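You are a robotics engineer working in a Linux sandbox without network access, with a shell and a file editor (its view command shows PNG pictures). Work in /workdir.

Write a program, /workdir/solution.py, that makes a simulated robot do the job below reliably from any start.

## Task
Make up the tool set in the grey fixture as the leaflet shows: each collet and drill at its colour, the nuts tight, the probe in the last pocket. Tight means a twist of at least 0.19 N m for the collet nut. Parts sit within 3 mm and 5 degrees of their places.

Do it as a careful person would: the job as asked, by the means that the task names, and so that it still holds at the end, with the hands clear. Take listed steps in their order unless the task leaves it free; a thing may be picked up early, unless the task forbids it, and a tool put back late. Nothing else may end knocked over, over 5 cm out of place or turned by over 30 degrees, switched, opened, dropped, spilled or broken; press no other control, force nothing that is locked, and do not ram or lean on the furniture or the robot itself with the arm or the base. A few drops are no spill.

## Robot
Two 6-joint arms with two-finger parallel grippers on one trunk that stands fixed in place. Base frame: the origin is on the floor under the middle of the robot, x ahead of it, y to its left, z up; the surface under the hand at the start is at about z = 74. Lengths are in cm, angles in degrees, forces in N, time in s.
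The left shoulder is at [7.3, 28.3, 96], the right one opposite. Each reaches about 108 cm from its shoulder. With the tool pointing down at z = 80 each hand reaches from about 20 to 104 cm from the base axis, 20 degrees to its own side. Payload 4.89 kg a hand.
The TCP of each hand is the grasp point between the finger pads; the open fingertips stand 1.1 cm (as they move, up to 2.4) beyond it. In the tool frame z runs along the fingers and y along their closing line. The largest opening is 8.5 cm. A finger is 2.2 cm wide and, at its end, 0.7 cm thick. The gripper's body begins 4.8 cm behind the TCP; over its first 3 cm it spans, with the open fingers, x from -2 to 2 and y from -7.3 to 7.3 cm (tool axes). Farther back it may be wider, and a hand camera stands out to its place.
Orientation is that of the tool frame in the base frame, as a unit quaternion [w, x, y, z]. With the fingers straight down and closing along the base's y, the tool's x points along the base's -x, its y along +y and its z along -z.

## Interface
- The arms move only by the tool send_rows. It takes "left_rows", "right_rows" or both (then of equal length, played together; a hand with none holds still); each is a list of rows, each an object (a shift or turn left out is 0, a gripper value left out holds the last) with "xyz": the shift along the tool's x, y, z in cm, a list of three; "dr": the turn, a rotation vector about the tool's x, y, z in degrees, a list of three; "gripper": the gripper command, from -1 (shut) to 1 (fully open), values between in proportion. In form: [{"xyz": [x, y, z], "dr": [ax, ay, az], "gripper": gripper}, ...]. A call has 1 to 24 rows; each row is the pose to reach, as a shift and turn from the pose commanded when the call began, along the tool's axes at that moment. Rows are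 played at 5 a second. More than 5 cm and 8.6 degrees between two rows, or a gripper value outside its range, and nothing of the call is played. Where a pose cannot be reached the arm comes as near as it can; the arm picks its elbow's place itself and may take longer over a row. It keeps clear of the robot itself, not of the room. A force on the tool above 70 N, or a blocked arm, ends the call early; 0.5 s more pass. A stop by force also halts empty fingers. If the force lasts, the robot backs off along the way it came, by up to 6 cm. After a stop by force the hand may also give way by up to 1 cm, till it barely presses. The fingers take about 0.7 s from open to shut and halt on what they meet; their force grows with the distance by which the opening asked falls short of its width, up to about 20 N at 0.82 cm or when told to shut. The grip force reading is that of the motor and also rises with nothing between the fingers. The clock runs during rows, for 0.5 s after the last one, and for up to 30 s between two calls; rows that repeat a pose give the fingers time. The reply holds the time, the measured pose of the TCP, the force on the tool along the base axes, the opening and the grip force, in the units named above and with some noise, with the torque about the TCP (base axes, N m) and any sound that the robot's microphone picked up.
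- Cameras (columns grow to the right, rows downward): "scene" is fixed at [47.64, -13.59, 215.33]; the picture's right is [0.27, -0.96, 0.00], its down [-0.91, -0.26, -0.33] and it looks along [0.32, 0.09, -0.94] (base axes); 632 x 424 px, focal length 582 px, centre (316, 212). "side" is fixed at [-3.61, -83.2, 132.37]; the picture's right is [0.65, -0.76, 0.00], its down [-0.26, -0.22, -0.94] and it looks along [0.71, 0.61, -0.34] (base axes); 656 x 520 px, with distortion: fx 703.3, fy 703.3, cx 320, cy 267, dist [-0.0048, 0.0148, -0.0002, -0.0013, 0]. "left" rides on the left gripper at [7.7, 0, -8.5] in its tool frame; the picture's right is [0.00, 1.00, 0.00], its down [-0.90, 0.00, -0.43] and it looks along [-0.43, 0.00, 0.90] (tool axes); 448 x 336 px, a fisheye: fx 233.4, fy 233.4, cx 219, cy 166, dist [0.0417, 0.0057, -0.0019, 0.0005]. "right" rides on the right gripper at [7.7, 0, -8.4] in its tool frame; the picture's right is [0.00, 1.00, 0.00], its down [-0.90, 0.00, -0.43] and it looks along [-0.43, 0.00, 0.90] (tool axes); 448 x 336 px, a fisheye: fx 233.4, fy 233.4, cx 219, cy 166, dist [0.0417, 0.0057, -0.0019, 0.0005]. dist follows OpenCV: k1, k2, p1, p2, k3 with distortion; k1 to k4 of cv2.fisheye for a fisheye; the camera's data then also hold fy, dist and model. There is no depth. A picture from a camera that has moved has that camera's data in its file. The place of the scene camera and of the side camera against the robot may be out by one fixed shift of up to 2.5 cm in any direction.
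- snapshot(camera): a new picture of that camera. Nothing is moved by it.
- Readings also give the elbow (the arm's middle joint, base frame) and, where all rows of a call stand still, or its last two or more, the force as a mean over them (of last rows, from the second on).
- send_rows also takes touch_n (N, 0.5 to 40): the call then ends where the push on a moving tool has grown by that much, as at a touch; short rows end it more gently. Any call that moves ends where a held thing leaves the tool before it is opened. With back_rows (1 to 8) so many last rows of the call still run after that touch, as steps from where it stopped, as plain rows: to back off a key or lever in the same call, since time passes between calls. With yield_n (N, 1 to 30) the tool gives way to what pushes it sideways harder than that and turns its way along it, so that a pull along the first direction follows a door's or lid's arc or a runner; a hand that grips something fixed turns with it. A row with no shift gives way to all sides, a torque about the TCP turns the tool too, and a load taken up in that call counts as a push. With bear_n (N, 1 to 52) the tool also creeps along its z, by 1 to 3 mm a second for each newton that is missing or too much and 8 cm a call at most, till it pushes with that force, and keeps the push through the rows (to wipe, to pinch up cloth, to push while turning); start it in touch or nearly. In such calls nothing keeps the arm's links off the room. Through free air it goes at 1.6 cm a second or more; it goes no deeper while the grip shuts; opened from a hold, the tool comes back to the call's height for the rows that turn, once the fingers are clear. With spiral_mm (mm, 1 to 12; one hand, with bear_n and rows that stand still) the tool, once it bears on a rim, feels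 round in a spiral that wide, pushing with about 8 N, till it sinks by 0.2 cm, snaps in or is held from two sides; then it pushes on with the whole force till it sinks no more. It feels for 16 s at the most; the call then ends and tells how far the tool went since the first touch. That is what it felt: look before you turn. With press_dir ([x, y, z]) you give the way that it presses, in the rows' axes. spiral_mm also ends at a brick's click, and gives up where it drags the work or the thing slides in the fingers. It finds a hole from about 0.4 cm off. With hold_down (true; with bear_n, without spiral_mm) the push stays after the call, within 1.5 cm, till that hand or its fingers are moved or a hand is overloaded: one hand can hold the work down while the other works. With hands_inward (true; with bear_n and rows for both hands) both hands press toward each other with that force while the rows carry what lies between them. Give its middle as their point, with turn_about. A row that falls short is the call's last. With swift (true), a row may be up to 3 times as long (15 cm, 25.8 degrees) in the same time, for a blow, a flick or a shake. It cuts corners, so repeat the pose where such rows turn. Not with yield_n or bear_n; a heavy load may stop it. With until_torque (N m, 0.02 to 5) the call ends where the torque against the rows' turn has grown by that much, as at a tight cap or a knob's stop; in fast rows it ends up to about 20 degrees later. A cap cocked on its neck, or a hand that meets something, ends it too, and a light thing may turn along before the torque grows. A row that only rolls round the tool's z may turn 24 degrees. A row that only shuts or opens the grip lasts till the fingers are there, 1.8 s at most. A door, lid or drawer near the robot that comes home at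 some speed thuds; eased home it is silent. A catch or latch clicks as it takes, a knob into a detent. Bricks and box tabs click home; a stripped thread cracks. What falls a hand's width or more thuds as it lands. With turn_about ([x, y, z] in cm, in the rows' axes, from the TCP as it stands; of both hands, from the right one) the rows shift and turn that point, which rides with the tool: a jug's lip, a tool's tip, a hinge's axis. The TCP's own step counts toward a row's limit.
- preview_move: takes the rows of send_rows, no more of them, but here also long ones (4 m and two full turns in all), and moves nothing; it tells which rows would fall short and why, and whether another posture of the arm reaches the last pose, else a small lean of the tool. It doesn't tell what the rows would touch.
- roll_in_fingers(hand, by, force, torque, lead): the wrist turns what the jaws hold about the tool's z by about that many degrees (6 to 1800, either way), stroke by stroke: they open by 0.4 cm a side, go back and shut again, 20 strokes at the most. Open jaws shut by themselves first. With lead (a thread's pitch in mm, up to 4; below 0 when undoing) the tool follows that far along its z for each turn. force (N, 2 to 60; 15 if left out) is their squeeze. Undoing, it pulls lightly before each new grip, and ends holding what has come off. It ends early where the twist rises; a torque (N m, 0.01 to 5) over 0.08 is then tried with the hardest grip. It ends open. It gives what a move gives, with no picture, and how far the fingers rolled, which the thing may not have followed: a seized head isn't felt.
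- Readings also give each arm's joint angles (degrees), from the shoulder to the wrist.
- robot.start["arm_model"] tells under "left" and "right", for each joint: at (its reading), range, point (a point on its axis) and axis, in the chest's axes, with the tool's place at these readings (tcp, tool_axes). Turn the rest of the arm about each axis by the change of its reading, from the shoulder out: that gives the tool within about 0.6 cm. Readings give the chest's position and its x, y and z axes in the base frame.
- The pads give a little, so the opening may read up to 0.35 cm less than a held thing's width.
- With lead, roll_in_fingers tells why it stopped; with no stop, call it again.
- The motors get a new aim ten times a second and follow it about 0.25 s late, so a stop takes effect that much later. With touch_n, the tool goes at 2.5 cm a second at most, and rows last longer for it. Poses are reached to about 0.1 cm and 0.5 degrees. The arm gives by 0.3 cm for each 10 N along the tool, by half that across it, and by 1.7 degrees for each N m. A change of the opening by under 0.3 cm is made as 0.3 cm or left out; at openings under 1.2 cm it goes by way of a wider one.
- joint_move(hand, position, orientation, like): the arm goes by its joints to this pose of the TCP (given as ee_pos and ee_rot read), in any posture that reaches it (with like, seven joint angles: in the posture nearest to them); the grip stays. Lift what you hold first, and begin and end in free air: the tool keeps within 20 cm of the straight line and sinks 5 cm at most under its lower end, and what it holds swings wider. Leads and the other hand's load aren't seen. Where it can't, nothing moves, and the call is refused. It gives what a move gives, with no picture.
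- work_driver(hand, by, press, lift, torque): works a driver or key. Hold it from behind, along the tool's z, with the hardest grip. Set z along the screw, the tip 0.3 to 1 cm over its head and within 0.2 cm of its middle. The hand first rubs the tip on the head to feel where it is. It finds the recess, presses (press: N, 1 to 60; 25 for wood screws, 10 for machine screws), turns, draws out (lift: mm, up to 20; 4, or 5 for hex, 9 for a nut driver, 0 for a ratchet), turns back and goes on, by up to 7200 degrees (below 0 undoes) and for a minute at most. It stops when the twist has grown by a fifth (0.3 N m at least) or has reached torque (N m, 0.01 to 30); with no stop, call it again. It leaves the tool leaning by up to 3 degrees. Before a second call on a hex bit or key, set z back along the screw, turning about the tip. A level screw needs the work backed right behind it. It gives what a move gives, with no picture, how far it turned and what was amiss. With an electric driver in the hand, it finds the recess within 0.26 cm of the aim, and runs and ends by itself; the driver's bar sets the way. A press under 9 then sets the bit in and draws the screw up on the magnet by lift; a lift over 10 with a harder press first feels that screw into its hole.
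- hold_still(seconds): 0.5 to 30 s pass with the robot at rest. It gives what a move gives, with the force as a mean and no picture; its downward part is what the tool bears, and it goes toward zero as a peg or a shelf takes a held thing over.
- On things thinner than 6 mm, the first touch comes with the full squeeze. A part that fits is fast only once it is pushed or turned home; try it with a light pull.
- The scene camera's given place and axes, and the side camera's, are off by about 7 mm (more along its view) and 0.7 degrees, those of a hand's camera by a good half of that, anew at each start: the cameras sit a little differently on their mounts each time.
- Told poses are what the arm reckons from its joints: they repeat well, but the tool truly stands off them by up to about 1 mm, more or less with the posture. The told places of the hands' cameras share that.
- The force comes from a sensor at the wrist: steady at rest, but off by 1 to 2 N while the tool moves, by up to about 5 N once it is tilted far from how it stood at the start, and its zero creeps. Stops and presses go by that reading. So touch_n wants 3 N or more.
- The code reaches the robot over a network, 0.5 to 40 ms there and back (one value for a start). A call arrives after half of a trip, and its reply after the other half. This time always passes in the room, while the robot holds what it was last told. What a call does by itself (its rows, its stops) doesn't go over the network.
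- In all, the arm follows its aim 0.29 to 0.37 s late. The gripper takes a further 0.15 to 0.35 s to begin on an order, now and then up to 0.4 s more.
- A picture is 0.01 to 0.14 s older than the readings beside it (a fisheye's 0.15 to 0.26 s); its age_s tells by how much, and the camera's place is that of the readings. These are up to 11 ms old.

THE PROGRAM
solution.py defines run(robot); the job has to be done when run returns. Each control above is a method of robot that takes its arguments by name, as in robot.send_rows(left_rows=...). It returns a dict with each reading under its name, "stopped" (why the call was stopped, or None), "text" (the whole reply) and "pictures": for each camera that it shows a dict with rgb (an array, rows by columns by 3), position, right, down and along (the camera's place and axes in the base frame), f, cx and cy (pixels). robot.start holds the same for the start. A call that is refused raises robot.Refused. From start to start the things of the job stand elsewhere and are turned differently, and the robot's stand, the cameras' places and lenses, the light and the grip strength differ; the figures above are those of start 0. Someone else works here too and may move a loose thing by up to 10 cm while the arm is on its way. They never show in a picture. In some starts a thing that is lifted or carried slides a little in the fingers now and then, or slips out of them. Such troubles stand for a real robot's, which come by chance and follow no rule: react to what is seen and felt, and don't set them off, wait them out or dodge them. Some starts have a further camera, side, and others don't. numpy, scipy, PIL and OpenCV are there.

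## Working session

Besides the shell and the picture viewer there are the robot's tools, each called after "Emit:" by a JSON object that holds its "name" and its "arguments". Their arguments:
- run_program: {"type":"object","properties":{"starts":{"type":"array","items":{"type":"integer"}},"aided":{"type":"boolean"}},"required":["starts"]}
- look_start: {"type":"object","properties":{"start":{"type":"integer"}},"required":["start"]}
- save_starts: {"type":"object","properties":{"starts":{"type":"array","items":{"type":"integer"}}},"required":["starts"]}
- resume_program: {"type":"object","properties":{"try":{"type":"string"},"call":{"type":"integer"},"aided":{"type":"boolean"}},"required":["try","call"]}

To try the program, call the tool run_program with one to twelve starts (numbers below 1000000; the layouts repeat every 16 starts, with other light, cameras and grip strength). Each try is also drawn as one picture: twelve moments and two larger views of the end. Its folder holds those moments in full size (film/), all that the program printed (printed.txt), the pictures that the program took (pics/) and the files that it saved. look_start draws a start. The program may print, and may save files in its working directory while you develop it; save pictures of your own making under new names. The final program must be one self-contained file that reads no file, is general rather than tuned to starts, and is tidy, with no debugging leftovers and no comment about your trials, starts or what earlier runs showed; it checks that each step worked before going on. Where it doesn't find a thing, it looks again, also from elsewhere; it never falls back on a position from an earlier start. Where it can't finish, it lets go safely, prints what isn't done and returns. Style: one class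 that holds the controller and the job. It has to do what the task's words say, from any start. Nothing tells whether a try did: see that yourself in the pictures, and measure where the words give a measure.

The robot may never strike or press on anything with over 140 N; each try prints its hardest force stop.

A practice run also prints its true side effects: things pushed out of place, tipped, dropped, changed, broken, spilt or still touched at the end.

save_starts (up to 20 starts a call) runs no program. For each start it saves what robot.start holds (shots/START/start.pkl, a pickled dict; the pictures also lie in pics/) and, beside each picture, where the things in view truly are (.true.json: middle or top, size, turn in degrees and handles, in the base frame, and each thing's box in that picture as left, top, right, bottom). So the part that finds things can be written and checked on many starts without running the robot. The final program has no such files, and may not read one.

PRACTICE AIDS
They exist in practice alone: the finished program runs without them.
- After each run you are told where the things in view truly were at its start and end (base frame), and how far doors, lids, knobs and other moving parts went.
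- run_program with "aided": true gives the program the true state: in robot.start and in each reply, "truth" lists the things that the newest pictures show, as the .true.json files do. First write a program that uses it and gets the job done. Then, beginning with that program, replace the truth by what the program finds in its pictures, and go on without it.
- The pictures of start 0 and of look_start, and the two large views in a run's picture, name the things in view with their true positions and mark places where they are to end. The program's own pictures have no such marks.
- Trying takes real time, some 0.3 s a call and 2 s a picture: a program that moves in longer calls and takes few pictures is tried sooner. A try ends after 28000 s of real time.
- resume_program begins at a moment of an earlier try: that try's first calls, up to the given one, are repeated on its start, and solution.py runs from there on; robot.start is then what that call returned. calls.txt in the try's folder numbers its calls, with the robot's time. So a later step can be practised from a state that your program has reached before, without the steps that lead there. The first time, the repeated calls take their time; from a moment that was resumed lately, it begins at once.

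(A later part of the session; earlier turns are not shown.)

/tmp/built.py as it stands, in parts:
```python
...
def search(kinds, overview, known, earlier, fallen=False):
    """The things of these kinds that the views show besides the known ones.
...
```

```bash
cd /workdir/dev/src; cat f_plan.py
```

```text
    # ----------------------------------------------------------------------------- planning

    def access(self, hand, thing, pos, rot, width, rise, gaps=(1.1, 0.5), least=0.2):
        """Rate tool poses on the thing: the open hand has to get there and the shut hand to rise from there.

        Returns for each pose a score, which is -inf if it won't do, the opening and the way out.
        """
        score, opening, way = np.full(len(pos), -np.inf), np.zeros(len(pos)), np.zeros((len(pos), 3))
        joints, fine = arm_joints(hand, pos, rot)
        raised, also = arm_joints(hand, pos + rise * UP, rot)
        ease = 0.02 * np.minimum(np.minimum(joints[:, 2], raised[:, 2]) - 35, 0)
        for place, axes in self.mishaps:
            ease -= 0.6 * (norm(pos - place) < 3) * np.clip(np.einsum("nij,ij->n", rot, axes) - 2.7, 0, 1) / 0.3
        able = np.flatnonzero(fine & also & (rot[:, 2, 2] < -0.1) & (np.abs(joints - raised).max(1) < 60))
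        spheres = hand_spheres(round(width + 0.3, 1))
        points = spheres[::9, :3] @ np.swapaxes(rot[able], -1, -2) + pos[able, None]
        able = able[self.room(points, spheres[::9, 3], [thing]) > least - 0.2]
        points = spheres[:, :3] @ np.swapaxes(rot[able], -1, -2) + pos[able, None]
        able = able[(distance_to(thing, points) - spheres[:, 3]).min(-1) > -0.08]
        shut = np.full(len(pos), FAR)
        for height in (0, rise / 3, rise) if rise > 0.5 else (0,):
            there = self.clearance(hand, pos[able] + height * UP, rot[able], width, ignore=[thing])
            shut[able] = np.minimum(shut[able], there)
            able = able[shut[able] > least]
        upward = unit(UP - rot[:, 2, 1, None] * rot[:, :, 1])
        for gap, out in itertools.product(gaps, (-rot[:, :, 2], upward)):
            wide, room = min(width + 2 * gap, OPEN), np.full(len(pos), -FAR)
            left = able[arm_joints(hand, pos[able] + STAND_OFF * out[able], rot[able])[1]]
            room[left] = FAR
            for back in (0, 1.2, 2.5, 4, STAND_OFF):
                there = self.clearance(hand, pos[left] + back * out[left], rot[left], wide, also=[thing])
                room[left] = np.minimum(room[left], there)
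                left = left[room[left] > (least if back < STAND_OFF else 0.2)]
            rating = ease + np.minimum(shut, 0.5) + np.minimum(room, 0.8) + 0.1 * gap - 0.02 * (out is upward)
            rating += 8 * np.minimum(room - 0.2, 0)
            left = left[rating[left] > score[left]]
            score[left], opening[left], way[left] = rating[left], wide, out[left]
        return score, opening, way

    def holds(self, hand, thing, grip, rise, among=None, least=0.2):
        """For each way of the grip, the best tool pose on the thing with its score, opening and way out."""
        count, rolls = len(grip.pos), np.arange(0, 360, 7.5 if least > 0 else 5)
        index, roll = grid(np.arange(count), rolls)
        pos, rot = tool_poses(thing, grip.pos[index], grip.rot[index], roll)
        if among is not None:
            pos[~among[index]] = 0
        score, opening, way = self.access(hand, thing, pos, rot, grip.span, rise, least=least)
        if abs(thing.rot[2, 2]) < 0.7:
            score -= 0.8 * np.abs(rot[:, 2, 1])
        else:
            score += 0.15 * dot(unit(rot[:, :, 2] * [1, 1, 0]), unit(thing.pos - shoulder(hand)))
        best = score.reshape(count, -1).argmax(1) + len(rolls) * np.arange(count)
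        return Record(score=score[best], pos=pos[best], rot=rot[best], opening=opening[best], way=way[best])

    def lift_for(self, thing):
        """How far a part has to rise to come free."""
        tops = [block.pos[2] + block.kind.length for block in self.blocks()
                if distance_to(block, thing.pos + 0.2 * UP) < 0]
        return max([2.0, *(top - thing.pos[2] + 1.0 for top in tops)])

    def transfer(self, thing, goal, rise, hands=SIDE):
        """The best way to take the part and to put it at the goal in the same grip, or None."""
        plans = []
        for hand, grip in itertools.product(hands, firm_grips(thing.kind.family, thing.kind.radius)):
            take = self.holds(hand, thing, grip, self.lift_for(thing))
            give = self.holds(hand, goal, grip, rise, np.isfinite(take.score))
            score = take.score + give.score + grip.merit - 0.01 * norm(thing.pos - goal.pos)
            best = score.argmax()
            if np.isfinite(score[best]):
                plans.append(one_of(take, best, hand=hand, thing=thing, grip=grip, score=score[best]))
        return best_of(plans)

    def best_grip(self, thing):
        """How well the part can be lifted at best, and by which hand."""
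        options = []
        for hand, grip in itertools.product(SIDE, firm_grips(thing.kind.family, thing.kind.radius)):
            score = self.holds(hand, thing, grip, self.lift_for(thing)).score
            options.append(((score - 0.004 * np.abs(np.abs(grip.pitch) - 90)).max(), hand))
        return max(options)

    def handiest(self, things):
        """The part that can be lifted best, after its score and the hand."""
        options = [(*self.best_grip(thing), thing) for thing in things]
        return max(options, key=lambda option: option[0], default=(-np.inf, None, None))

    def inland(self, points):
        """How far the points are from the edge of the table as it was seen."""
        overview = self.overview
        cells = np.clip((points - overview.corner)[..., :2] / PITCH, 0, np.array(overview.shape) - 1).astype(int)
        table = np.pad(overview.table[1:-1, 1:-1], 1).astype(np.uint8)
        return PITCH * cv2.distanceTransform(table, cv2.DIST_L2, 3)[cells[..., 0], cells[..., 1]]

    def free_spots(self, thing, goal):
        """Poses lying on the bare table with room around them, the handiest for the goal first."""
        kind = thing.kind
        x, y, angle = grid(np.arange(-30, 12, 3.0), np.arange(-66, 67, 3.0), np.arange(0, 360, 20.0))
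        middles = self.fixture.pos + np.c_[x, y, np.full(len(x), kind.radius)]
        axes = heading(angle)
        line = middles[:, None] + np.linspace(-0.5, 0.5, 5)[:, None] * kind.length * axes[:, None]
        room = np.min([np.minimum(distance_to(other, line), distance_to(other, line + 2 * FAR * UP)).min(1)
                       for other in without(self.things, [thing])], axis=0)
        home = np.where(middles[:, 1:2] > goal.pos[1], shoulder("left"), shoulder("right")) - middles
        cost = (0.02 * norm(middles - middle_of(thing)) + 0.02 * norm(middles - goal.pos)
                + 0.03 * np.abs(norm(home) - 80) - dot(axes, unit(home)) - 0.35 * np.minimum(room - kind.radius, 5))
        inland = self.inland(line).min(1)
        fine = np.flatnonzero((inland > 6) & (room > kind.radius + 2))
        cost = cost[fine] - 0.05 * np.minimum(inland[fine], 20) + 0.1 * self.random.random(len(fine))
        for _ in range(min(30, len(fine))):
            best = fine[cost.argmin()]
            alike = np.exp(-(norm(middles[fine] - middles[best]) / 20) ** 2) * (1 + axes[fine] @ axes[best])
            cost += 0.2 * alike + 9 * (fine == best)
            rot = frame(axes[best], UP)
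            yield Record(kind=kind, rot=rot, pos=middles[best] - rot @ kind.middle)

    def clear_slides(self, thing, start, slides, ignore, gain=0.05):
        """Those of the slides that take a part from the start pose against nothing, and gain that much room per cm."""
        least = self.room(skin_of(thing) + np.outer([0, HOVER], UP)[:, None], 0, [thing]).min() - 0.15
        for share in SHARES:
            pos, rot = slid(thing, slides, share, start.pos, start.rot)
            room = self.room(thing.kind.skin @ np.swapaxes(rot, -1, -2) + pos[:, None], 0, ignore)
            slides = one_of(slides, room > np.minimum(least + gain * share * norm(slides.shift), 0.15))
        return slides

    def rated(self, thing, slides):
        """The best of the slides of a lying part over the table, rated by how handy they leave it."""
        kind = thing.kind
        ends = [slid(thing, slides, 1, thing.pos + end * kind.length * thing.rot[:, 2], thing.rot)[0]
                for end in (0.2, 0.7)]
        slides = one_of(slides, np.minimum(*map(self.inland, ends)) > 4)
        grip, handy = firm_grips(kind.family, kind.radius)[0], np.full(len(slides.angle), -2 * FAR)
        lying = Record(pos=thing.pos, rot=frame(thing.rot[:, 2], UP))
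        for hand, pitch, roll in itertools.product(SIDE, (-135, -105, -75, -45, 45, 75, 105, 135), (-15, 15)):
            index = np.argmax(grip.pitch == pitch)
            pos, rot = tool_poses(lying, grip.pos[index], grip.rot[index], roll + 180.0 * (pitch < 0))
            pos, rot = slid(thing, slides, 1, pos, rot)
            joints, fine = arm_joints(hand, pos, rot)
            room = self.clearance(hand, pos[fine], rot[fine], grip.width + 3, ignore=[thing])
            handy[fine] = np.maximum(handy[fine], np.minimum(room, 0.8) + 0.03 * np.minimum(joints[fine, 2] - 40, 0))
        pos, rot = slid(thing, slides, 1, thing.pos, thing.rot)
        axis = pos[:, None] + np.linspace(0, kind.length, 7)[:, None] * rot[:, None, :, 2]
        room = np.min([distance_to(other, axis) for other in without(self.things, [thing])], axis=0)
        effort = 0.04 * norm(slides.shift) + 0.008 * np.abs(slides.angle)
        slides.rating = 2 * handy + 0.5 * np.minimum(room, 5).mean(1) - effort
        return one_of(slides, np.argsort(-slides.rating)[:300])

    def drag_for(self, thing, hands=SIDE):
        """The best weak grip on a lying part together with the slide to give it, or None."""
        axis, steps = unit(thing.rot[:, 2] * [1, 1, 0]), np.array([0, 1, 2, 4, 6, 9, 12, -1, -2, -4, -6, -9, -12])
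        along, across, angle = grid(np.arange(-18, 19, 2.0), steps, 6.0 * steps)
        slides = Record(shift=np.outer(along, axis) + np.outer(across, np.cross(UP, axis)), angle=angle)
        slides = one_of(slides, norm(slides.shift) + 0.1 * np.abs(angle) > 1.5)
        slides, plans = self.rated(thing, self.clear_slides(thing, thing, slides, [thing])), []
        for hand, grip in itertools.product(hands, weak_grips(thing.kind.family, thing.kind.radius, thing.kind.length)):
            take = self.holds(hand, thing, grip, HOVER, least=-0.15)
            take.score += grip.merit
            plans += [one_of(take, index, hand=hand, thing=thing, grip=grip, slide=None)
                      for index in np.argsort(-take.score)[:8:3] if np.isfinite(take.score[index])]
        for plan in sorted(plans, key=lambda plan: -plan.score)[:40]:
            straightened = placed(gripped(thing, plan.pos, plan.rot), plan.pos, plan.rot)
            left = self.within_reach(plan, slides, [thing])
            left = self.clear_slides(thing, straightened, left, [thing, *self.blocks()])
            if len(left.rating):
                plan.slide, plan.score = one_of(left, 0), plan.score + left.rating[0]
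        return best_of(plan for plan in plans if plan.slide)

    def within_reach(self, plan, slides, riding):
        """Those of the slides that the hand can make in the planned grip, and then let go and leave."""
        least = min(0.2, self.clearance(plan.hand, plan.pos[None], plan.rot[None], plan.opening)[0] - 0.05)
        for share, back in [(1, STAND_OFF), (1, 3), (1, 0), *((share, 0) for share in SHARES[1:-1])]:
            pos, rot = slid(plan.thing, slides, share, plan.pos + back * plan.way, plan.rot)
            room = self.clearance(plan.hand, pos, rot, plan.opening if share == 1 else plan.grip.span, ignore=riding)
            slides = one_of(slides, arm_joints(plan.hand, pos, rot)[1] & (room > least))
        return slides

    def budge_for(self, stand, part):
        """The best grip on a loose stand together with a short slide that takes it off a part, or None."""
        if distance_to(stand, skin_of(part)).min() > 4 or any(norm(stand.pos - pos) < BUDGE + 1 for pos in self.budged):
            return None
        riding = [stand, *(other for other in self.loose(*PARTS) if distance_to(stand, other.pos - 0.2 * UP) < 0)]
        x, y, angle = grid(np.arange(-4, 4.1, 0.8), np.arange(-4, 4.1, 0.8), np.arange(-12.0, 13, 6))
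        slides = one_of(Record(shift=np.outer(x, X) + np.outer(y, Y), angle=angle), np.hypot(x, y) <= BUDGE)
        slides, plans = self.clear_slides(stand, stand, slides, riding), []
        pos, rot = slid(stand, slides, 1, stand.pos, stand.rot)
        gaps = distance_to(part, stand.kind.skin @ np.swapaxes(rot, -1, -2) + pos[:, None]).min(1, initial=RIM)
        slides.rating = gaps - distance_to(part, skin_of(stand)).min() - 0.06 * np.abs(slides.angle)
        slides = one_of(slides, np.argsort(-slides.rating)[:(slides.rating > 1).sum()])
        pos, rot, width = stand_poses(stand)
        for hand in SIDE:
            score, opening, way = self.access(hand, stand, pos, rot, width, 0)
            for index in np.argsort(-score)[:min(12, np.isfinite(score).sum())]:
                plan = Record(hand=hand, thing=stand, part=part, grip=Record(span=width), pos=pos[index],
                              rot=rot[index], opening=opening[index], way=way[index])
                left = self.within_reach(plan, slides, riding)
                if len(left.rating):
                    plans.append(Record(**vars(plan), slide=one_of(left, 0), score=score[index] + left.rating[0]))
        return best_of(plans)

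    def shove_for(self, thing, hands=SIDE):
        """The best way to shove a lying part with the shut fingertips: along its axis, across it or round. Or None."""
        kind, axis, plans = thing.kind, unit(thing.rot[:, 2] * [1, 1, 0]), []
        side, centre = np.cross(UP, axis), middle_of(thing) + (kind is HOLDER) * 1.6 * axis
        lines = [(0, angle) for angle in (0, 90, 180, 270)]
        lines += [(end, sense * (90 + np.sign(end) * slant))
                  for end in (-0.46, 0.42) for sense in (1, -1) for slant in (0, 60) if kind.length > 4]
        for share, angle in lines:
            along, across, lengths = *heading(angle)[:2], np.array([1.5, 3, 5, 8, 12, 17][:4 if share else 6])
            way = along * axis + across * side
            swing = np.degrees(np.arctan(np.sign(share) * across * lengths / kind.length))
            slides = Record(shift=np.outer(lengths, way - bool(share) * across / 2 * side), angle=swing, length=lengths)
            slides = self.rated(thing, self.clear_slides(thing, thing, slides, [thing], -0.1))
            site = middle_of(thing) + share * kind.length * axis if share else centre
            pos, rot, merit = shoving_poses(thing, site, way)
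            for hand in hands if len(slides.length) else ():
                score, _, out = self.access(hand, thing, pos, rot, 0.0, 0, gaps=(0,), least=0.1)
                score += merit + 0.2 * self.random.random(len(score))
                able, gone = np.argsort(-score)[:min(300, np.isfinite(score).sum())], 0
                for index in np.argsort(slides.length):
                    for gone in np.arange(gone + 1, slides.length[index] + 1.5):
                        able = able[arm_joints(hand, pos[able] + gone * way, rot[able])[1]]
                        able = able[self.clearance(hand, pos[able] + gone * way, rot[able], 0, ignore=[thing]) > 0.1]
                    plans += [Record(hand=hand, thing=thing, pos=pos[best], rot=rot[best], way=out[best],
                                     slide=one_of(slides, index), push=(slides.length[index] + 0.4) * way,
                                     score=score[best] + slides.rating[index] - 3) for best in able[:1]]
        return best_of(plans)

    def stroke_for(self, thing, grip):
        """The longest clockwise turn that a hand can give an upright part: the hand, its poses and its way out."""
        rolls, strokes = np.arange(360, 0, -7.5), []
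        index, roll = grid(np.flatnonzero(np.abs(grip.pitch) < 56), rolls)
        pos, rot = tool_poses(thing, grip.pos[index], grip.rot[index], roll)
        stack = [other for other in self.things if norm((other.pos - thing.pos)[:2]) < 1 and other.kind.boxes is None]
        for hand in SIDE:
            score, _, way = self.access(hand, thing, pos, rot, grip.width, 0.5, gaps=(0.6,))
            able = np.flatnonzero(score > 0.6)
            score[able[self.clearance(hand, pos[able], rot[able], grip.width + 1.2, ignore=stack) < 0.7]] = -np.inf
            for first in np.flatnonzero(score > 0.6):
                line = first - first % len(rolls) + (first + np.arange(21)) % len(rolls)
                line = line[:np.argmin(np.r_[score[line] > 0.6, False])]
                rating = 0.1 * len(line) + score[line].mean() + grip.merit[index[first]]
                strokes.append(Record(hand=hand, width=grip.width, pos=pos[line], rot=rot[line], way=way[line],
                                      score=rating))
        need(strokes, f"no room to turn the {thing.kind.name}")
        return best_of(strokes)
```

```bash
cd /workdir/runs; sed -n "1,92p" 036_start105/out.txt | cut -c1-200 | grep -v "refind" | tail -62
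```

```text
    green collet[82.76 -4.75 75.84]t2 b0.91
    nut[64.34  2.46 75.01]t4 b0.89
    nut[ 70.64 -32.36  74.94]t5 b0.88
    red collet[82.6   2.66 75.95]t3 b0.81
    yellow collet[76.08  9.25 76.27]t1 b0.74
    yellow drill[ 76.21 -19.87  79.79]t0 b0.73
    green drill[75.88 -9.93 79.65]t1 b0.73
    red drill[ 76.04 -14.9   79.07]t0 b0.81
    blue drill[ 76.4  -24.85  79.32]t1 b0.65
#45 t103 drag left holder[101.5   25.94  76.31]t91
  #51 t134 pick plan(left holder[101.46  25.9   76.26]t90 z[ 0.04 -0.35 -0.93] cam0.1 w3.16 o4.2 s4.36) slide[-1.19  4.31]0.0 [_,_]
  #59 stopped in row 4 (left hand): the force on the tool change
  -> release holder[100.24  30.11  76.16]t90
#66 t170 fill red holder
  #74 t202 pick plan(right holder[67.93 15.58 76.3 ]t91 z[ 0.14  0.71 -0.69] cam0.7 w4.60 o6.8 s2.71) [_,_]
  #81 t215 lower right holder[89.94  8.05 81.8 ]t0 8.40
    #84 load False holder[89.93  8.06 90.11]t0 w4.59
    -> release holder[89.97  8.08 81.85]t0
  -> lower holder[89.97  8.08 81.85]t0
  #91 stopped in row 17 (right hand): the force on the tool chan
  #92 feel True above 0.72 holder[89.94  8.05 81.72]t0 F0.2,1.9
  -> stroke_for stroke(left 21 z[ 0.35  0.46 -0.82] cam-0.6)
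  #99 stopped in row 19 (left hand): the torque grew by the amou
  #104 stopped in row 17 (left hand): the force on the tool chang
  #105 feel True above 0.28 holder[89.94  8.05 81.28]t0 F1.7,-0.4
#105 t280 fill blue holder
  #110 t292 pick plan(left holder[100.28  30.12  76.11]t90 z[ 0.7  -0.1  -0.71] cam-0.7 w4.60 o6.8 s2.50) [_,_]
  #117 t308 lower left holder[89.94  0.05 81.8 ]t0 8.40
    #120 load False holder[89.97  0.04 90.07]t0 w4.59
    -> release holder[89.88  0.05 81.82]t0
  -> lower holder[89.88  0.05 81.82]t0
  #127 stopped in row 17 (left hand): the force on the tool chang
  #128 feel True above 0.71 holder[89.94  0.05 81.71]t0 F3.3,-0.5
  -> stroke_for stroke(left 20 z[ 0.41  0.41 -0.82] cam-0.6)
  #133 stopped in row 16 (left hand): the torque grew by the amou
  #138 stopped in row 16 (left hand): the force on the tool chang
  #139 feel True above 0.70 holder[89.94  0.05 81.7 ]t0 F3.8,-0.6
  -> stroke_for stroke(left 20 z[ 0.41  0.41 -0.82] cam-0.6)
  #144 stopped in row 8 (left hand): the torque grew by the amoun
  #149 stopped in row 19 (left hand): the force on the tool chang
  #150 feel True above -0.01 holder[89.94  0.05 80.99]t0 F3.6,-0.6
#150 t394 fill green holder
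  #156 t408 pick plan(left holder[72.22 36.98 76.27]t90 z[-0.64 -0.1  -0.76] cam0.6 w4.60 o6.8 s2.13) [_,_]
  #164 t426 lower left holder[89.94 -7.95 81.8 ]t0 8.40
    #167 load True holder[90.09 -8.03 89.57]t2 w4.55
    #169 load False holder[89.9  -7.96 90.24]t0 w4.55
    -> release holder[89.98 -7.91 81.85]t0
  -> lower holder[89.98 -7.91 81.85]t0
  #176 stopped in row 17 (left hand): the force on the tool chang
  #177 feel True above 0.71 holder[89.94 -7.95 81.71]t0 F2.9,-1.0
  -> stroke_for stroke(right 21 z[-0.07  0.57 -0.82] cam-0.6)
  #189 stopped in row 16 (right hand): the force on the tool chan
  #190 feel True above 0.72 holder[89.94 -7.95 81.72]t0 F0.5,1.4
  -> stroke_for stroke(right 21 z[-0.07  0.57 -0.82] cam-0.6)
  #200 stopped in row 15 (right hand): the force on the tool chan
  #201 feel True above 0.72 holder[89.94 -7.95 81.72]t0 F-0.2,1.6
  -> stroke_for stroke(right 21 z[-0.07  0.57 -0.82] cam-0.6)
  #211 stopped in row 19 (right hand): the force on the tool chan
  #212 feel True above 0.01 holder[89.94 -7.95 81.01]t0 F0.3,1.3
#212 t564 fill yellow holder
  #212 t564 stage right holder[ 99.3  -36.1   76.29]t91 holder[ 89.95 -15.95  81.8 ]t0 8.40
    #218 t580 pick plan(right holder[ 99.41 -36.27  76.35]t92 z[ 0.26 -0.   -0.97] cam0.2 w4.60 o6.8 s1.80) [_,_]
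```

```bash
cd /workdir/dev/src; cat a_head.py c_kinds.py d3_grips.py
```

```text
"""Make up the tool set as the leaflet shows: holders, collets, drills, nuts and, last, the probe.

The hand cameras are calibrated on the fixture and find every thing by fitting its outline to their
pictures. Grasps and paths are searched against the things found, and each step is checked by sight
or by feel. Lengths are in cm, angles in degrees, forces in N and torques in N m.
"""
import itertools
from contextlib import suppress
from functools import lru_cache
from types import SimpleNamespace as Record

import cv2
import numpy as np
from scipy.spatial.transform import Rotation

X, Y, UP = np.eye(3)
SIDE = {"left": 1, "right": -1}
TABLE = 74.0
OPEN = 8.5
LENS = np.array([7.68, 0.0, -8.43])
LENS_AXES = np.array([[0, 1, 0], [-0.9025, 0, -0.4308], [-0.4308, 0, 0.9025]]).T
STAND_OFF = 6.0  # from where the hand goes straight in to a grip
FAR = 3.0  # clearances beyond this are all alike


# ----------------------------------------------------------------------------------- shapes

PLAIN, STEEL, DARK, GREY, LIGHT, WOOD, GOLD, RED, BLUE, GREEN, YELLOW, BARE = range(-1, 11)
METALS = STEEL, GREY, LIGHT
COLOURS = {"red": RED, "blue": BLUE, "green": GREEN, "yellow": YELLOW}
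CELL, RIM = 0.05, 9.5  # the raster that holds the distance to a turned part, and its margin


def creases(rows):
    """Edge points, each with its tangent and the normal, inward way and material of its two faces."""
    fields = ("point", "tangent", "normal", "inward", "material")
    return Record(**{name: np.array(column) for name, column in zip(fields, zip(*rows))})


def turned(name, profile, **facts):
    """A solid of revolution about z from rows of (height, radius, material from there on)."""
    corners = np.array([row[:2] for row in profile], float)
    materials = np.array([row[2] for row in profile[:-1]])
    ways = unit(np.diff(corners, axis=0))
    rows, walls, skin = [], [], []
    for i, (height, radius) in enumerate(corners[1:-1]):
        for out in heading(np.linspace(0, 360, int(8 + 14 * radius), endpoint=False)):
            before, after = (a * UP + r * out for a, r in ways[i:i + 2])
            rows.append((height * UP + radius * out, np.cross(UP, out),
                         [a * out - r * UP for a, r in ways[i:i + 2]], [-before, after], materials[i:i + 2]))
    for start, end, way, material in zip(corners, corners[1:], ways, materials):
        if end[0] - start[0] > 0.25:
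            shares = np.linspace(0, 1, int((end[0] - start[0]) / 0.3) + 3)[1:-1, None]
            walls += [(*point, *way, material) for point in start + shares * (end - start)]
        for height, radius in np.linspace(start, end, int(norm(end - start)) + 2)[:-1]:
            skin += list(height * UP + radius * heading(np.arange(0, 360, 45.0)))
    length, radius = corners.max(0)
    solid = np.zeros((int((radius + RIM) / CELL), int((length + 2 * RIM) / CELL)), np.uint8)
    cv2.fillPoly(solid, [np.round((corners + [RIM, 0]) / CELL).astype(np.int32)], 1)
    outside, inside = (cv2.distanceTransform(mask, cv2.DIST_L2, cv2.DIST_MASK_PRECISE) for mask in (1 - solid, solid))
    return Record(name=name, boxes=None, length=length, radius=radius, middle=length / 2 * UP, creases=creases(rows),
                  walls=np.array(walls), skin=np.unique(np.round(skin, 2), axis=0),
                  distance=(outside - inside) * CELL, **facts)


def cuboid(name, size, top=PLAIN, sides=PLAIN, extras=(), marks=(), count=1, holds=(), holes=()):
    """A block that stands on its origin; extras are further (middle, half size) boxes.

    The families of parts that it holds stand with their feet at its holes.
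    """
    half, rows = np.array(size) / 2, list(marks)
    for (i, j), a, b in itertools.product(((2, 0), (2, 1), (0, 1)), (1, -1), (1, -1)):
        one, other, along = a * np.eye(3)[i], b * np.eye(3)[j], np.eye(3)[3 - i - j]
        for share in np.linspace(-0.85, 0.85, int(2 * half @ along / 0.6) + 2):
            rows.append(((one + other + share * along + UP) * half, along, [one, other], [-other, -one],
                         [top if one[2] > 0 else sides, sides]))
    return Record(name=name, boxes=np.array([(half * UP, half), *extras], float), paint=top, count=count,
                  length=size[2], radius=norm(half[:2]), middle=size[2] * UP, creases=creases(rows),
                  skin=np.array([row[0] for row in rows]), family="block", holds=holds, holes=holes)


def collet(colour, bore):
    paint = COLOURS[colour]
    return turned(f"{colour} collet",
                  [(0, bore, GREY), (0, 0.85, STEEL), (2.55, 1.2, paint), (2.75, 1.22, paint), (3.5, 0.87, paint),
                   (3.5, bore, PLAIN), (0, bore, PLAIN)], family="collet", count=1, paint=paint)


def drill(colour, radius, length):
    paint = COLOURS[colour]
    return turned(f"{colour} drill",
                  [(0, 0, PLAIN), (0, radius, PLAIN), (4.9, radius, paint), (5.73, radius, GOLD),
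                   (length - 0.6 * radius, radius, GOLD), (length, 0, GOLD)],
                  family="drill", count=1, paint=paint)


SHANK = [(0, 0, STEEL), (0, 0.4, STEEL), (0.2, 0.55, STEEL), (0.65, 0.55, STEEL), (0.9, 0.35, STEEL),
         (1.8, 0.35, STEEL), (1.8, 0.52, STEEL), (2.1, 0.52, STEEL), (2.1, 0.88, STEEL),
         (6.87, 1.59, DARK), (6.87, 2.25, DARK), (8.87, 2.25, DARK)]
HOLDER = turned("holder", [*SHANK, (8.87, 1.55, STEEL), (12.4, 1.55, LIGHT), (12.4, 1.33, PLAIN), (9.7, 1.0, LIGHT),
                           (9.7, 0.64, PLAIN), (8.8, 0.64, PLAIN), (8.8, 0, PLAIN)],
                family="holder", count=4, paint=DARK)
PROBE = turned("probe", [*SHANK, (8.87, 2.0, DARK), (11.5, 2.0, RED), (12.5, 2.0, DARK), (13.4, 2.0, DARK),
                         (14.6, 0.92, DARK), (14.6, 0.25, PLAIN), (15.7, 0.25, PLAIN), (16.2, 0.12, PLAIN),
                         (18.6, 0.12, PLAIN), (18.6, 0, PLAIN)], family="probe", count=1, paint=DARK)
NUT = turned("nut", [(0.4, 1.6, PLAIN), (0, 1.6, GREY), (0, 2.05, DARK), (1.85, 2.05, DARK), (2.25, 1.75, GREY),
                     (2.25, 1.05, PLAIN), (1.9, 1.1, PLAIN), (1.5, 1.6, PLAIN), (0.4, 1.6, PLAIN)],
             family="nut", count=4, paint=DARK)
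DRILL_SIZES = {"red": (0.3, 8.8), "blue": (0.4, 9.3), "green": (0.5, 9.8), "yellow": (0.6, 10.3)}
COLLETS = {colour: collet(colour, size[0]) for colour, size in DRILL_SIZES.items()}
DRILLS = {colour: drill(colour, *size) for colour, size in DRILL_SIZES.items()}
PARTS = [PROBE, HOLDER, NUT, *COLLETS.values(), *DRILLS.values()]

POCKETS = np.outer([16, 8, 0, -8, -16], Y) + 7.5 * UP
FIXTURE = cuboid(
    "fixture", (8, 40, 7.5), LIGHT, PLAIN,
    extras=[((0, 0, 0.55), (4, 22.5, 0.55)), *((pocket + 0.4 * UP, (0.8, 2.7, 0.4)) for pocket in POCKETS)],
    marks=[(pocket + 1.67 * out, np.cross(UP, out), [UP, -out], [out, -UP], [LIGHT, PLAIN])
           for pocket in POCKETS for out in heading(np.r_[-48:49:8.0, 132:229:8.0])],
    holds=("holder", "probe"), holes=POCKETS - 6.3 * UP)
RACK = cuboid("rack", (20.8, 6.9, 7.5), BLUE, BLUE, count=2, holds=("holder", "probe"),
              holes=[(x, 0, 0.6) for x in (-7.4, 0, 7.4)])
TRAY = cuboid("tray", (20, 4, 1.4), DARK, DARK, holds=("collet",), holes=[(x, 0, 0.45) for x in (-7.5, -2.5, 2.5, 7.5)])
BLOCK = cuboid("drill block", (20, 5, 3.4), WOOD, holds=("drill",), holes=[(x, 0, 0.6) for x in (-7.5, -2.5, 2.5, 7.5)])
STANDS = [RACK, TRAY, BLOCK]
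LEAFLET_FOOT = cuboid("leaflet", (6, 42, 0.1), LIGHT, PLAIN)
LEAFLET = cuboid("leaflet", (0.3, 42, 29.7), LIGHT, LIGHT, extras=[((7, 0, 13), (7.6, 21.6, 17.5))])


def lacking(kind, things):
    """How many of a kind aren't among the things."""
    return max(kind.count - sum(thing.kind is kind for thing in things), 0)


def unseen(pos, size, rot=np.eye(3)):
    """A space that the arms keep out of because nothing is known of it."""
    return Record(kind=cuboid("unseen space", size), pos=pos, rot=rot)


def distance_to(thing, points):
    """The signed distance from the points to the thing."""
    (x, y, z), kind = np.tensordot(thing.rot, points - thing.pos, (0, -1)), thing.kind
    if kind.boxes is None:
        rows, columns = kind.distance.shape
        row = np.minimum(np.sqrt(x * x + y * y) / CELL + 0.5, rows - 1).astype(int)
        return kind.distance[row, np.clip((z + RIM) / CELL + 0.5, 0, columns - 1).astype(int)]
    nearest = np.inf
    for middle, half in kind.boxes:
        beyond = np.array([np.abs(place - at) - size for place, at, size in zip((x, y, z), middle, half)])
        nearest = np.minimum(nearest, np.sqrt((np.maximum(beyond, 0) ** 2).sum(0)) + np.minimum(beyond.max(0), 0))
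    return nearest


def middle_of(thing):
    return thing.pos + thing.rot @ thing.kind.middle


def skin_of(thing):
    """Points all over a part's surface, or along a block's edges."""
    return thing.pos + thing.kind.skin @ thing.rot.T


def on_its_head(thing):
    """Whether the thing is a collet that hides its paint and shows its grey foot instead."""
    return thing.kind.family == "collet" and thing.rot[2, 2] < -0.9


def contour(thing, eye, whole=False):
    """The points of the thing's outline as seen from the eye: place, tangent, inward way and material.

    Unless the whole is asked for, these are only the points that their material's colour marks.
    """
    edges, local, unmarked = thing.kind.creases, (eye - thing.pos) @ thing.rot, PLAIN - whole
    shown = np.where(dot(edges.normal, (local - edges.point)[:, None]) > 0, edges.material, PLAIN - 1)
    keep = np.flatnonzero((shown.max(1) > unmarked) & (shown[:, 0] != shown[:, 1]))
    face = shown[keep].argmax(1)
    parts = [(edges.point[keep], edges.tangent[keep], edges.inward[keep, face], shown[keep, face])]
    if thing.kind.boxes is None:
        height, radius, rise, spread, material = thing.kind.walls.T
        grazing = (radius + spread / rise * (local[2] - height)) / (norm(local[:2]) + 1e-6)
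        keep = (np.abs(grazing) < 1) & (material > unmarked)
        shown = np.where((material == STEEL) & (not whole), 0.8 * radius, radius)  # the rim of steel mirrors the table
        for side in (1, -1):
            out = heading(np.degrees(np.arctan2(local[1], local[0]) + side * np.arccos(grazing[keep])))
            parts.append((shown[keep, None] * out + height[keep, None] * UP,
                          spread[keep, None] * out + rise[keep, None] * UP, -out, material[keep].astype(int)))
    point, tangent, inward, material = (np.concatenate(column) for column in zip(*parts))
    point, keep = point @ thing.rot.T + thing.pos, slice(None)
    if thing.kind.boxes is None:
        sight = point + np.geomspace(0.3, 9, 14)[:, None, None] * unit(eye - point)
        keep = distance_to(thing, sight).min(0) > np.where((material == STEEL) & (not whole), -0.4, -0.11)
        keep &= (material != LIGHT) | (whole or thing.rot[2, 2] > 0.9)  # steel shines white only where it faces up
        if thing.kind.family == "collet" and not whole:
            keep &= (material == GREY) == on_its_head(thing)
    return point[keep], tangent[keep] @ thing.rot.T, inward[keep] @ thing.rot.T, material[keep]


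def bounds(thing):
    """The lowest and the highest corner of an upright box around the thing."""
    if thing.kind.boxes is None:
        ends = np.array([thing.pos, thing.pos + thing.kind.length * thing.rot[:, 2]])
        return ends.min(0) - thing.kind.radius, ends.max(0) + thing.kind.radius
    middles = thing.kind.boxes[:, 0] @ thing.rot.T + thing.pos
    halves = thing.kind.boxes[:, 1] @ np.abs(thing.rot.T)
    return (middles - halves).min(0), (middles + halves).max(0)



# ------------------------------------------------------------------------------------ grips

PITCHES = np.r_[20:60:5.0, 60:151:15.0]
HOVER = 0.2  # how far a part is lifted to be dragged
BUDGE = 4.0  # how far a stand may be slid out of the way
SHARES = np.r_[0, 0.03, np.linspace(0.07, 1, 14)]  # where along a slide it is checked


def grips(width, sites, depths, liked, merit=0.0, skew=0.0, corner=0.0, pitches=PITCHES, ends=(-9, 30)):
    """Ways to hold a part where it is that wide, as its poses in the tool frame.

    The pads take it at one of the sites along its axis, at one of the depths beyond the TCP and that far
    toward the corner of theirs that reaches furthest round it. The pitch is the angle between the fingers
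    and the axis; below 0 the camera is on the side of the part's foot. A part that lies askew between the
    pads spans more, and the pads turn it straight. Between its ends the pads have to reach past the axis.
    """
    site, depth, pitch = grid(sites, depths, np.r_[-pitches, pitches])
    rot = turn(np.outer(180 - pitch, Y)) @ turn(skew * X)
    aside = corner * np.sign(pitch * (90 - np.abs(pitch)))
    pos = np.outer(depth, UP) + np.outer(aside, X) - site[:, None] * rot[:, :, 2]
    tip = (np.linspace(-1.1, 1.1, 9)[:, None] * X + finger_tip(width) * UP - pos[:, None]) * [1, 0, 1]
    axis = unit(rot[:, None, :, 2] * [1, 0, 1])
    along, past = dot(tip, axis) / np.cos(np.radians(skew)), dot(tip, np.cross(axis, Y)) * np.sign(pitch)[:, None]
    reach = np.where((along > ends[0]) & (along < ends[1]), past, 0).max(1)
    merit = (merit - 0.01 * np.abs(np.abs(pitch) - abs(liked)) - 0.3 * (liked < 0) * (pitch > 0) - 0.02 * abs(skew)
             - 0.1 * np.abs(site - sites[0]) - 0.3 * np.abs(depth - depths[0]) + np.minimum(reach - 0.6, 0)
             - 0.03 * abs(skew) * (np.minimum(site - ends[0], ends[1] - site) < 1))
    sin, cos = heading(abs(skew))[1::-1]
    span = min((width + 2.2 * sin) / cos, (ends[1] + 0.3) * sin + width * cos)
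    return one_of(Record(rot=rot, pos=pos, pitch=pitch, merit=merit), reach > 0.14, width=width, span=span)


@lru_cache(maxsize=None)
def firm_grips(family, radius):
    """The grips in which a part can be carried."""
    return {"holder": [grips(4.6, [8.2, 7.6], [1.3, 0.7, 1.7], 45)],
            "probe": [grips(4.0, [10.1, 10.6], [1.3, 0.7, 1.7], 45), grips(4.6, [8.3], [1.3, 0.7, 1.7], 90, -0.8)],
            "collet": [grips(2.44, [2.8, 1.6], [1.7, 2.0], 30)],
            "drill": [grips(2 * radius, [7.0], [1.2, 1.9, 2.58 - radius, 2.86 - radius], -40)],
            "nut": [grips(4.15, [1.5, 0.8], [1.5, 1.8], -35)]}[family]


@lru_cache(maxsize=None)
def weak_grips(family, radius, length):
    """The grips that will do to drag a lying part out of a tight spot."""
    shank = [(4.6, [7.9, 8.3]), (2.95, [5.4]), (2.35, [3.4]), (2.0, [2.6]), (1.1, [0.4, -0.2])]
    zones = {"holder": [*shank, (3.16, [10.2, 11.3, 12.0, 12.6])], "probe": [*shank, (4.0, [10.2, 11.5, 12.8])],
             "collet": [(2.44, [2.8]), (2.05, [0.4])], "drill": [(2 * radius, [0.5, 4.0, 8.0])], "nut": [(4.15, [1.1])]}
    pads = [(radius - 0.14, 0)] if family == "drill" else [(0.7, 0), (0.25, 0.85)]
    shapes = [(*zone, skew) for zone in zones[family] for skew in (0, -12, 12, -24, 24, -32, 32)]
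    shapes += [(2 * radius, [length / 2], skew) for skew in (-50, 50, -68, 68, 86) if length < 4]
    options = [grips(width, sites, [finger_tip(width) - cover], 90, -0.05 * abs(sites[0] - 8), skew, corner,
                     np.arange(42.0, 139, 6), (0.25, length - 0.3))
               for width, sites, skew in shapes for cover, corner in pads]
    return [grip for grip in options if len(grip.pos)]


def turning_grip(kind):
    """The grip for a part that stands at its station."""
    width, site, depth = {"holder": (3.16, 10.6, 1.3), "probe": (4.0, 11.2, 1.3), "collet": (2.44, 3.6, 1.8),
                          "drill": (2 * kind.radius, 7.5, 1.5), "nut": (4.15, 1.3, 1.6)}[kind.family]
    return grips(width, [site], [depth], 35)


def feeling_grip(kind):
    """The way to hold the lower edges of the fingertips 1 cm over the top of an upright part."""
    width, top = {"holder": (2.5, 12.4), "probe": (1.3, 14.6), "collet": (1.3, 3.5), "drill": (0.0, kind.length),
                  "nut": (2.5, 2.25)}[kind.family]
    return grips(width, [top + 1], [finger_tip(width)], 35, corner=-1.1)


def shoving_poses(thing, site, way):
    """Poses of the shut hand just behind a lying part, from which the fingertips would push it that way at the site.

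    Returns them with their merits.
    """
    shares, angles = [0, 1.0, 1.82] if thing.kind.radius > 1 else [0], np.arange(0, 360, 22.5)
    share, aside, tilt, bearing, roll = grid(shares, [0, 0.8, -0.8], np.radians(np.arange(5, 66, 10)), angles, angles)
    rot = frame(np.sin(tilt)[:, None] * heading(bearing) - np.cos(tilt)[:, None] * UP, X) @ yaw(roll)
    fingers = hand_spheres(0.0)[hand_spheres(0.0)[:, 2] > -2]
    points, pos = fingers[:, :3] @ np.swapaxes(rot, -1, -2), site - finger_tip(0) * rot[:, :, 2]
    pos += np.outer(aside, np.cross(UP, way))
    lowest = (points[..., 2] - fingers[:, 3]).min(1)
    pos[:, 2] = skin_of(thing)[:, 2].min() + np.maximum(share * thing.kind.radius, 0.2) - lowest

    def gap(index, ahead):
        return (distance_to(thing, points[index] + pos[index, None] + ahead * way) - fingers[:, 3]).min(1)

    near = every = np.arange(len(pos))
    while len(near := near[gap(near, 0) < 0.25]):
        pos[near] -= 0.2 * way
    biting = gap(every, 0.9) < -0.12
    return pos[biting], rot[biting], -0.5 * np.abs(aside[biting]) - 0.2 * share[biting]


def stand_poses(stand):
    """Tool poses whose pads take a stand by its long sides, and how wide it is."""
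    length, width, height = 2 * stand.kind.boxes[0, 1]
    site, pitch, side = grid(np.linspace(-1, 1, 11) * (length / 2 - 1.5), np.radians(np.arange(-60, 61, 15)), (1, -1))
    rot = stand.rot @ frame(np.outer(np.sin(pitch), X) - np.outer(np.cos(pitch), UP), np.outer(side, X))
    tip = np.outer(site, stand.rot[:, 0]) + np.outer(np.maximum(height - 1.2, 0.35 + 1.1 * np.abs(np.sin(pitch))), UP)
    return stand.pos + tip - finger_tip(width) * rot[:, :, 2], rot, width


def tool_poses(thing, held_pos, held_rot, roll):
    """Where the tool is when it holds the thing so, rolled by that much about the thing's axis."""
    rot = thing.rot @ yaw(roll) @ np.swapaxes(held_rot, -1, -2)
    return thing.pos - apply(rot, held_pos), rot


def gripped(thing, pos, rot):
    """The thing's pose in the frame of a tool that shuts on it there. It gives way to the pads on the level,
    and they turn it straight unless they meet it end to end.
    """
    site = (pos + 1.6 * rot[:, 2] - thing.pos) @ thing.rot[:, 2]
    level = (rot[:, 1] * [1, 1, 0]) @ rot
    point, axis = (thing.pos + site * thing.rot[:, 2] - pos) @ rot, thing.rot[:, 2] @ rot
    point, axis = point - point[1] / level[1] * level, unit(axis - (abs(axis[1]) < 0.7) * axis[1] / level[1] * level)
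    return Record(kind=thing.kind, pos=point - site * axis, rot=frame(axis, np.cross(Y, axis)))


def placed(load, pos, rot):
    """Where a load is when the tool is at that pose."""
    return Record(kind=load.kind, pos=pos + rot @ load.pos, rot=rot @ load.rot)


def slid(thing, slides, share, pos, rot):
    """Where a pose that rides with the thing is after a share of the slides."""
    spin, middle = yaw(share * slides.angle), middle_of(thing)
    return middle + apply(spin, pos - middle) + np.expand_dims(share, -1) * slides.shift + HOVER * UP, spin @ rot


def one_of(options, index, **facts):
    """The chosen rows out of a record of columns."""
    return Record(**{**{name: column[index] for name, column in vars(options).items()}, **facts})
```

```bash
cd /workdir/runs; cat 02[2-9]*/out.txt 03*/out.txt 2>/dev/null | grep "feel True" | python3 -c "
import sys,re,collections
d=collections.defaultdict(list)
for l in sys.stdin:
    m=re.search(r'above (\S+) (?:\w+ )?(\w+)\[',l)
    d[m.group(2)].append(float(m.group(1)))
import numpy as np
for k,v in d.items():
    h=collections.Counter(np.round(np.array(v)*20)/20)
    print(k,len(v),' '.join(f'{a:.2f}:{h[a]}' for a in sorted(h)))
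"; grep -n "SEATED\|^HEIGHTS\|^TAPS\|^ATTEMPTS\|^ROUNDS\|^EASY" -A0 /workdir/dev/src/*.py; grep -n "^HEIGHTS" -B3 -A12 /workdir/dev/src/e_motion.py
```

```text
holder 362 -0.15:3 -0.10:15 -0.05:60 -0.00:49 0.05:15 0.10:1 0.30:1 0.40:4 0.45:3 0.50:5 0.55:4 0.60:27 0.65:72 0.70:81 0.75:18 0.80:4
collet 167 -0.10:2 -0.05:24 -0.00:61 0.05:48 0.10:9 0.55:10 0.60:8 0.65:5
drill 141 -0.25:3 -0.20:7 -0.15:9 -0.10:19 -0.05:72 -0.00:26 0.05:5
nut 251 -0.20:2 -0.15:1 -0.10:4 -0.05:40 -0.00:52 0.05:11 0.10:2 0.25:1 0.35:15 0.40:54 0.45:57 0.50:8 0.55:4
probe 78 -0.10:3 -0.05:18 0.00:10 0.05:1 0.55:1 0.60:4 0.65:27 0.70:12 0.75:2
/workdir/dev/src/e_motion.py:7:HEIGHTS = {"holder": (0.8, 1.6, 4.0, 10.0), "probe": (0.8, 1.6, 4.0, 10.0), "collet": (10.75, 11.85, 12.7, 15.5),
--
/workdir/dev/src/e_motion.py:9:SEATED = 0.28  # how far above its place a part may be felt
/workdir/dev/src/e_motion.py:10:EASY = 0.6  # the score from which a grip has room to spare
/workdir/dev/src/e_motion.py:11:ATTEMPTS = 8  # at one step
--
/workdir/dev/src/e_motion.py:13:ROUNDS = 2  # through the steps
--
/workdir/dev/src/e_motion.py:18:TAPS = sorted(itertools.product(0.16 * np.arange(-3, 4), (0, 0.14, -0.14)),
--
/workdir/dev/src/g_job.py:323:            if above < SEATED:
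--
/workdir/dev/src/g_job.py:356:                need(self.height_of(nut) < SEATED, "the nut is jammed above its place")
4-
5-# Heights of a part's foot above the table: at its place, where it is let go, the highest at which it counts
6-# as being in its hole, and from where it is lowered.
7:HEIGHTS = {"holder": (0.8, 1.6, 4.0, 10.0), "probe": (0.8, 1.6, 4.0, 10.0), "collet": (10.75, 11.85, 12.7, 15.5),
8-           "drill": (9.6, 9.6, 10.6, 16.6), "nut": (12.2, 12.5, 14.0, 22.0)}
9-SEATED = 0.28  # how far above its place a part may be felt
10-EASY = 0.6  # the score from which a grip has room to spare
11-ATTEMPTS = 8  # at one step
12-IMPASSES = 2  # among them
13-ROUNDS = 2  # through the steps
14-THREAD = 0.15  # pitch
15-TIGHT = 0.19  # the twist that a nut has to take
16-
17-# Where to try for a hole, along and across the plane of the finger pads, the likeliest first.
18-TAPS = sorted(itertools.product(0.16 * np.arange(-3, 4), (0, 0.14, -0.14)),
19-              key=lambda tap: np.hypot(tap[0], 2 * tap[1]))
```

```bash
cd /workdir/runs; n=$(grep -n "#373" 036_start102/out.txt | head -1 | cut -d: -f1); sed -n "$((n-6)),\$p" 036_start102/out.txt | cut -c1-200 | grep -n "red drill\|Mishap\|rummage\|take_stock\|SLIP\|held thing" | head -60
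```

```text
7:    #373 stopped in row 20 (left hand): the held thing left the too
9:Mishap: the holder slipped out.
14:    take_stock #424 cpu195 [] missing []
16:    rummage #438 cpu196 [[94.28 37.19 80.28]] missing []
80:#577 t1413 fill red red drill
82:  #589 refind red drill[ 77.77 -14.18  79.  ]t0 b0.76 n2
83:  #589 t1448 pick plan(left red drill[ 77.77 -14.18  79.  ]t0 z[ 0.62 -0.17 -0.77] cam-0.6 w0.60 o2.8 s2.79) [_,_]
84:    #592 refind red drill[ 77.74 -14.2   79.  ]t0 b0.81 n1
85:    #592 refind red drill[ 77.76 -14.2   79.  ]t0 b0.77 n3
86:  #596 t1462 lower left red drill[89.96 13.02 88.  ]t0 7.00
87:    #598 load False red drill[90.01 12.94 95.03]t0 w0.6
88:    -> release red drill[89.92 13.01 88.02]t0
89:  -> lower red drill[89.92 13.01 88.02]t0
91:  #606 feel False above -0.00 red drill[89.96 13.02 88.  ]t0 F2.2,0.6
92:  #606 TROUBLE in seat: the red drill isn't at its place
93:Mishap: the red drill isn't at its place.
95:#606 t1486 review red red drill
96:  #611 feel False above -0.00 red drill[89.95 13.   88.  ]t0 F4.2,0.5
98:    take_stock #654 cpu264 [] missing ['red drill']
100:    rummage #667 cpu285 [[89.96 13.02 83.6 ]] missing []
101:    red drill[89.92 13.03 87.96]t0 b0.56
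102:#667 t1609 fill red red drill
103:  #667 t1609 stage right red drill[89.92 13.03 87.96]t0 red drill[89.95 13.   88.  ]t0 7.00
104:    #674 refind red drill[90.02 13.08 87.96]t0 b0.68 n2
105:    #674 t1654 pick plan(right red drill[90.02 13.08 87.96]t0 z[ 0.84  0.48 -0.26] cam-1.0 w0.60 o2.8 s0.40) [_,_]
106:      #677 refind red drill[89.99 13.05 87.96]t0 b0.73 n1
107:      #677 refind red drill[90.03 13.08 87.96]t0 b0.70 n3
108:    #684 load False red drill[ 87.   -45.01  77.4 ]t90 w0.6
110:    -> release red drill[ 86.95 -44.96  74.25]t90
112:  #697 refind red drill[ 86.9  -44.82  74.32]t90 b0.93 n2
113:  #697 t1729 stage right red drill[ 86.9  -44.82  74.32]t90 red drill[90.16 13.07 88.  ]t0 7.00
114:    #702 refind red drill[ 86.89 -44.81  74.32]t90 b0.91 n2
115:    #702 t1736 pick plan(right red drill[ 86.89 -44.81  74.32]t90 z[-0.01 -0.01 -1.  ] cam-0.0 w0.60 o2.8 s0.01) [_,_]
116:      #705 refind red drill[ 86.91 -44.83  74.32]t90 b0.98 n1
117:      #705 refind red drill[ 86.9  -44.82  74.32]t90 b0.93 n3
118:    #711 load False red drill[ 87.02 -47.93  77.31]t90 w0.55
120:    -> release red drill[ 86.97 -47.98  74.34]t90
122:  #724 refind red drill[ 86.92 -47.83  74.31]t90 b0.91 n2
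123:  #724 t1778 pick plan(right red drill[ 86.92 -47.83  74.31]t90 z[ 0.26  0.   -0.97] cam0.3 w0.60 o2.8 s0.40) [_,_]
124:    #727 refind red drill[ 86.95 -47.84  74.31]t90 b0.96 n1
125:    #727 refind red drill[ 86.94 -47.83  74.32]t90 b0.92 n3
126:  #731 t1791 lower right red drill[89.95 13.   88.  ]t0 7.00
127:    #734 load False red drill[89.76 13.03 94.87]t0 w0.55
128:    #735 stopped in row 3 (right hand): the held thing left the too
130:    #735 TROUBLE in lower: the red drill slipped out
131:Mishap: the red drill slipped out.
133:#737 t1804 review red red drill
134:  #742 feel False above -0.00 red drill[90.14 13.13 88.  ]t0 F0.6,-0.9
136:    take_stock #786 cpu343 [] missing []
137:    red drill[112.78  24.48  74.34]t92 b0.51
138:    rummage #799 cpu344 [[90.   13.02 94.99]] missing []
174:#886 t2155 fill red red drill
176:  #886 t2155 shove left red drill[112.78  24.48  74.46]t92
177:    #892 refind red drill[112.68  24.55  74.58]t94 b0.81 n2
179:    #904 refind red drill[114.09  25.25  74.73]t96 b0.05 n2
180:    #904 TROUBLE in inspect: the red drill isn't where it was
181:    rummage #916 cpu403 [[114.09  25.25  74.73]] missing []
182:  #916 TROUBLE in make_handy: no grip on the red drill
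183:Mishap: no grip on the red drill.
185:#916 t2220 review red red drill
```

```bash
cd /workdir/runs; grep -n "#59[89]\|#60[0-9]\|#61[01]" 036_start102/out.txt | cut -c1-200; grep -n -B8 -A22 "Mishap" 036_start106/out.txt | cut -c1-180; grep -h -B3 "feel False" 02[2-9]*/out.txt 03*/out.txt | grep "feel False" | cut -c1-100 | awk '{print $6,$7}' | sed 's/\[.*//' | sort | uniq -c; grep -B6 -A3 "above 0.2[0-9] nut" 02[2-9]*/out.txt 03*/out.txt | cut -c1-200
```

```text
205:    #598 load False red drill[90.01 12.94 95.03]t0 w0.6
208:  #605 stopped in row 17 (left hand): the force on the tool chang
209:  #606 feel False above -0.00 red drill[89.96 13.02 88.  ]t0 F2.2,0.6
210:  #606 TROUBLE in seat: the red drill isn't at its place
212:#606 t1486 let_go 
213:#606 t1486 review red red drill
214:  #611 feel False above -0.00 red drill[89.95 13.   88.  ]t0 F4.2,0.5
215:#611 t1499 survey 
171-    #411 refind blue drill[ 77.65 -22.27  79.25]t0 b0.81 n1
172-    #411 refind blue drill[ 77.59 -22.31  79.25]t0 b0.75 n3
173-  #415 t1081 lower right blue drill[89.97  4.95 88.25]t0 7.00
174-    #417 load False blue drill[89.86  4.97 95.32]t0 w0.79
175-    -> release blue drill[90.03  4.99 88.28]t0
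176-  -> lower blue drill[90.03  4.99 88.28]t0
177-  #425 feel False above -0.00 blue drill[89.97  4.95 88.25]t0 F-0.8,2.3
178-  #425 TROUBLE in seat: the blue drill isn't at its place
179:Mishap: the blue drill isn't at its place.
180-#425 t1104 let_go 
181-#425 t1104 review blue blue drill
182-  #429 stopped in row 10 (right hand): the force on the tool chan
183-  #430 feel True above -0.01 blue drill[90.01  5.05 88.24]t0 F-1.0,0.8
184-#430 t1117 survey 
185-    take_stock #473 cpu179 [] missing []
186-    rummage #487 cpu181 [[89.97  4.95 83.6 ]] missing []
187-#487 t1228 fill blue blue drill
188-  #491 stopped in row 16 (left hand): the force on the tool chang
189-  #492 feel True above -0.06 blue drill[90.01  5.05 88.19]t0 F0.4,-1.1
190-#492 t1242 fill green green drill
191-  #497 refind green collet[89.97 -3.12 86.53]t0 b0.95 n2
192-  #503 refind green drill[80.87 -7.64 79.5 ]t0 b0.75 n2
193-  #503 t1278 pick plan(left green drill[80.87 -7.64 79.5 ]t0 z[ 0.56 -0.32 -0.77] cam-0.6 w1.00 o3.2 s2.98) [_,_]
194-    #506 refind green drill[80.99 -7.75 79.5 ]t0 b0.55 n1
195-    #506 refind green drill[80.88 -7.66 79.5 ]t0 b0.71 n3
196-  #510 t1293 lower left green drill[89.97 -3.05 88.5 ]t0 7.00
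197-    #512 load False green drill[89.96 -2.99 95.41]t0 w0.99
198-    -> release green drill[90.03 -3.12 88.54]t0
199-  -> lower green drill[90.03 -3.12 88.54]t0
200-  #519 stopped in row 17 (left hand): the force on the tool chang
201-  #520 feel True above -0.04 green drill[89.97 -3.05 88.46]t0 F-0.2,-1.3
      6 blue collet
     11 blue drill
      6 green collet
      4 green drill
     53 holder
      5 nut
     11 probe
      4 red collet
      9 red drill
      5 yellow collet
      1 yellow drill
033_start84/out.txt-    nut[69.47 -1.59 74.89]t3 err[-0.03  0.01 -0.21]t0 b0.90
033_start84/out.txt-    rummage #90 cpu13 [[94.86 18.04 74.  ]] missing []
033_start84/out.txt-START 2048.9
033_start84/out.txt-#90 t2196 fill red nut
033_start84/out.txt-  #90 t2196 tighten nut[95.02 18.03 87.62]t0 err[0.32 0.33 0.12]t21
033_start84/out.txt-    #94 stopped in row 16 (left hand): the force on the tool chang
033_start84/out.txt:    #95 feel True above 0.27 nut[95.02 18.03 87.59]t0 err[0.32 0.33 0.09]t20 F-1.3,-0.1
033_start84/out.txt-    -> stroke_for stroke(left 19 z[ 0.21  0.27 -0.94] cam-0.3)
033_start84/out.txt-    #105 stopped in row 5 (left hand): the torque grew by the amoun
033_start84/out.txt-    #398 TROUBLE in tighten: the nut doesn't come tight
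```

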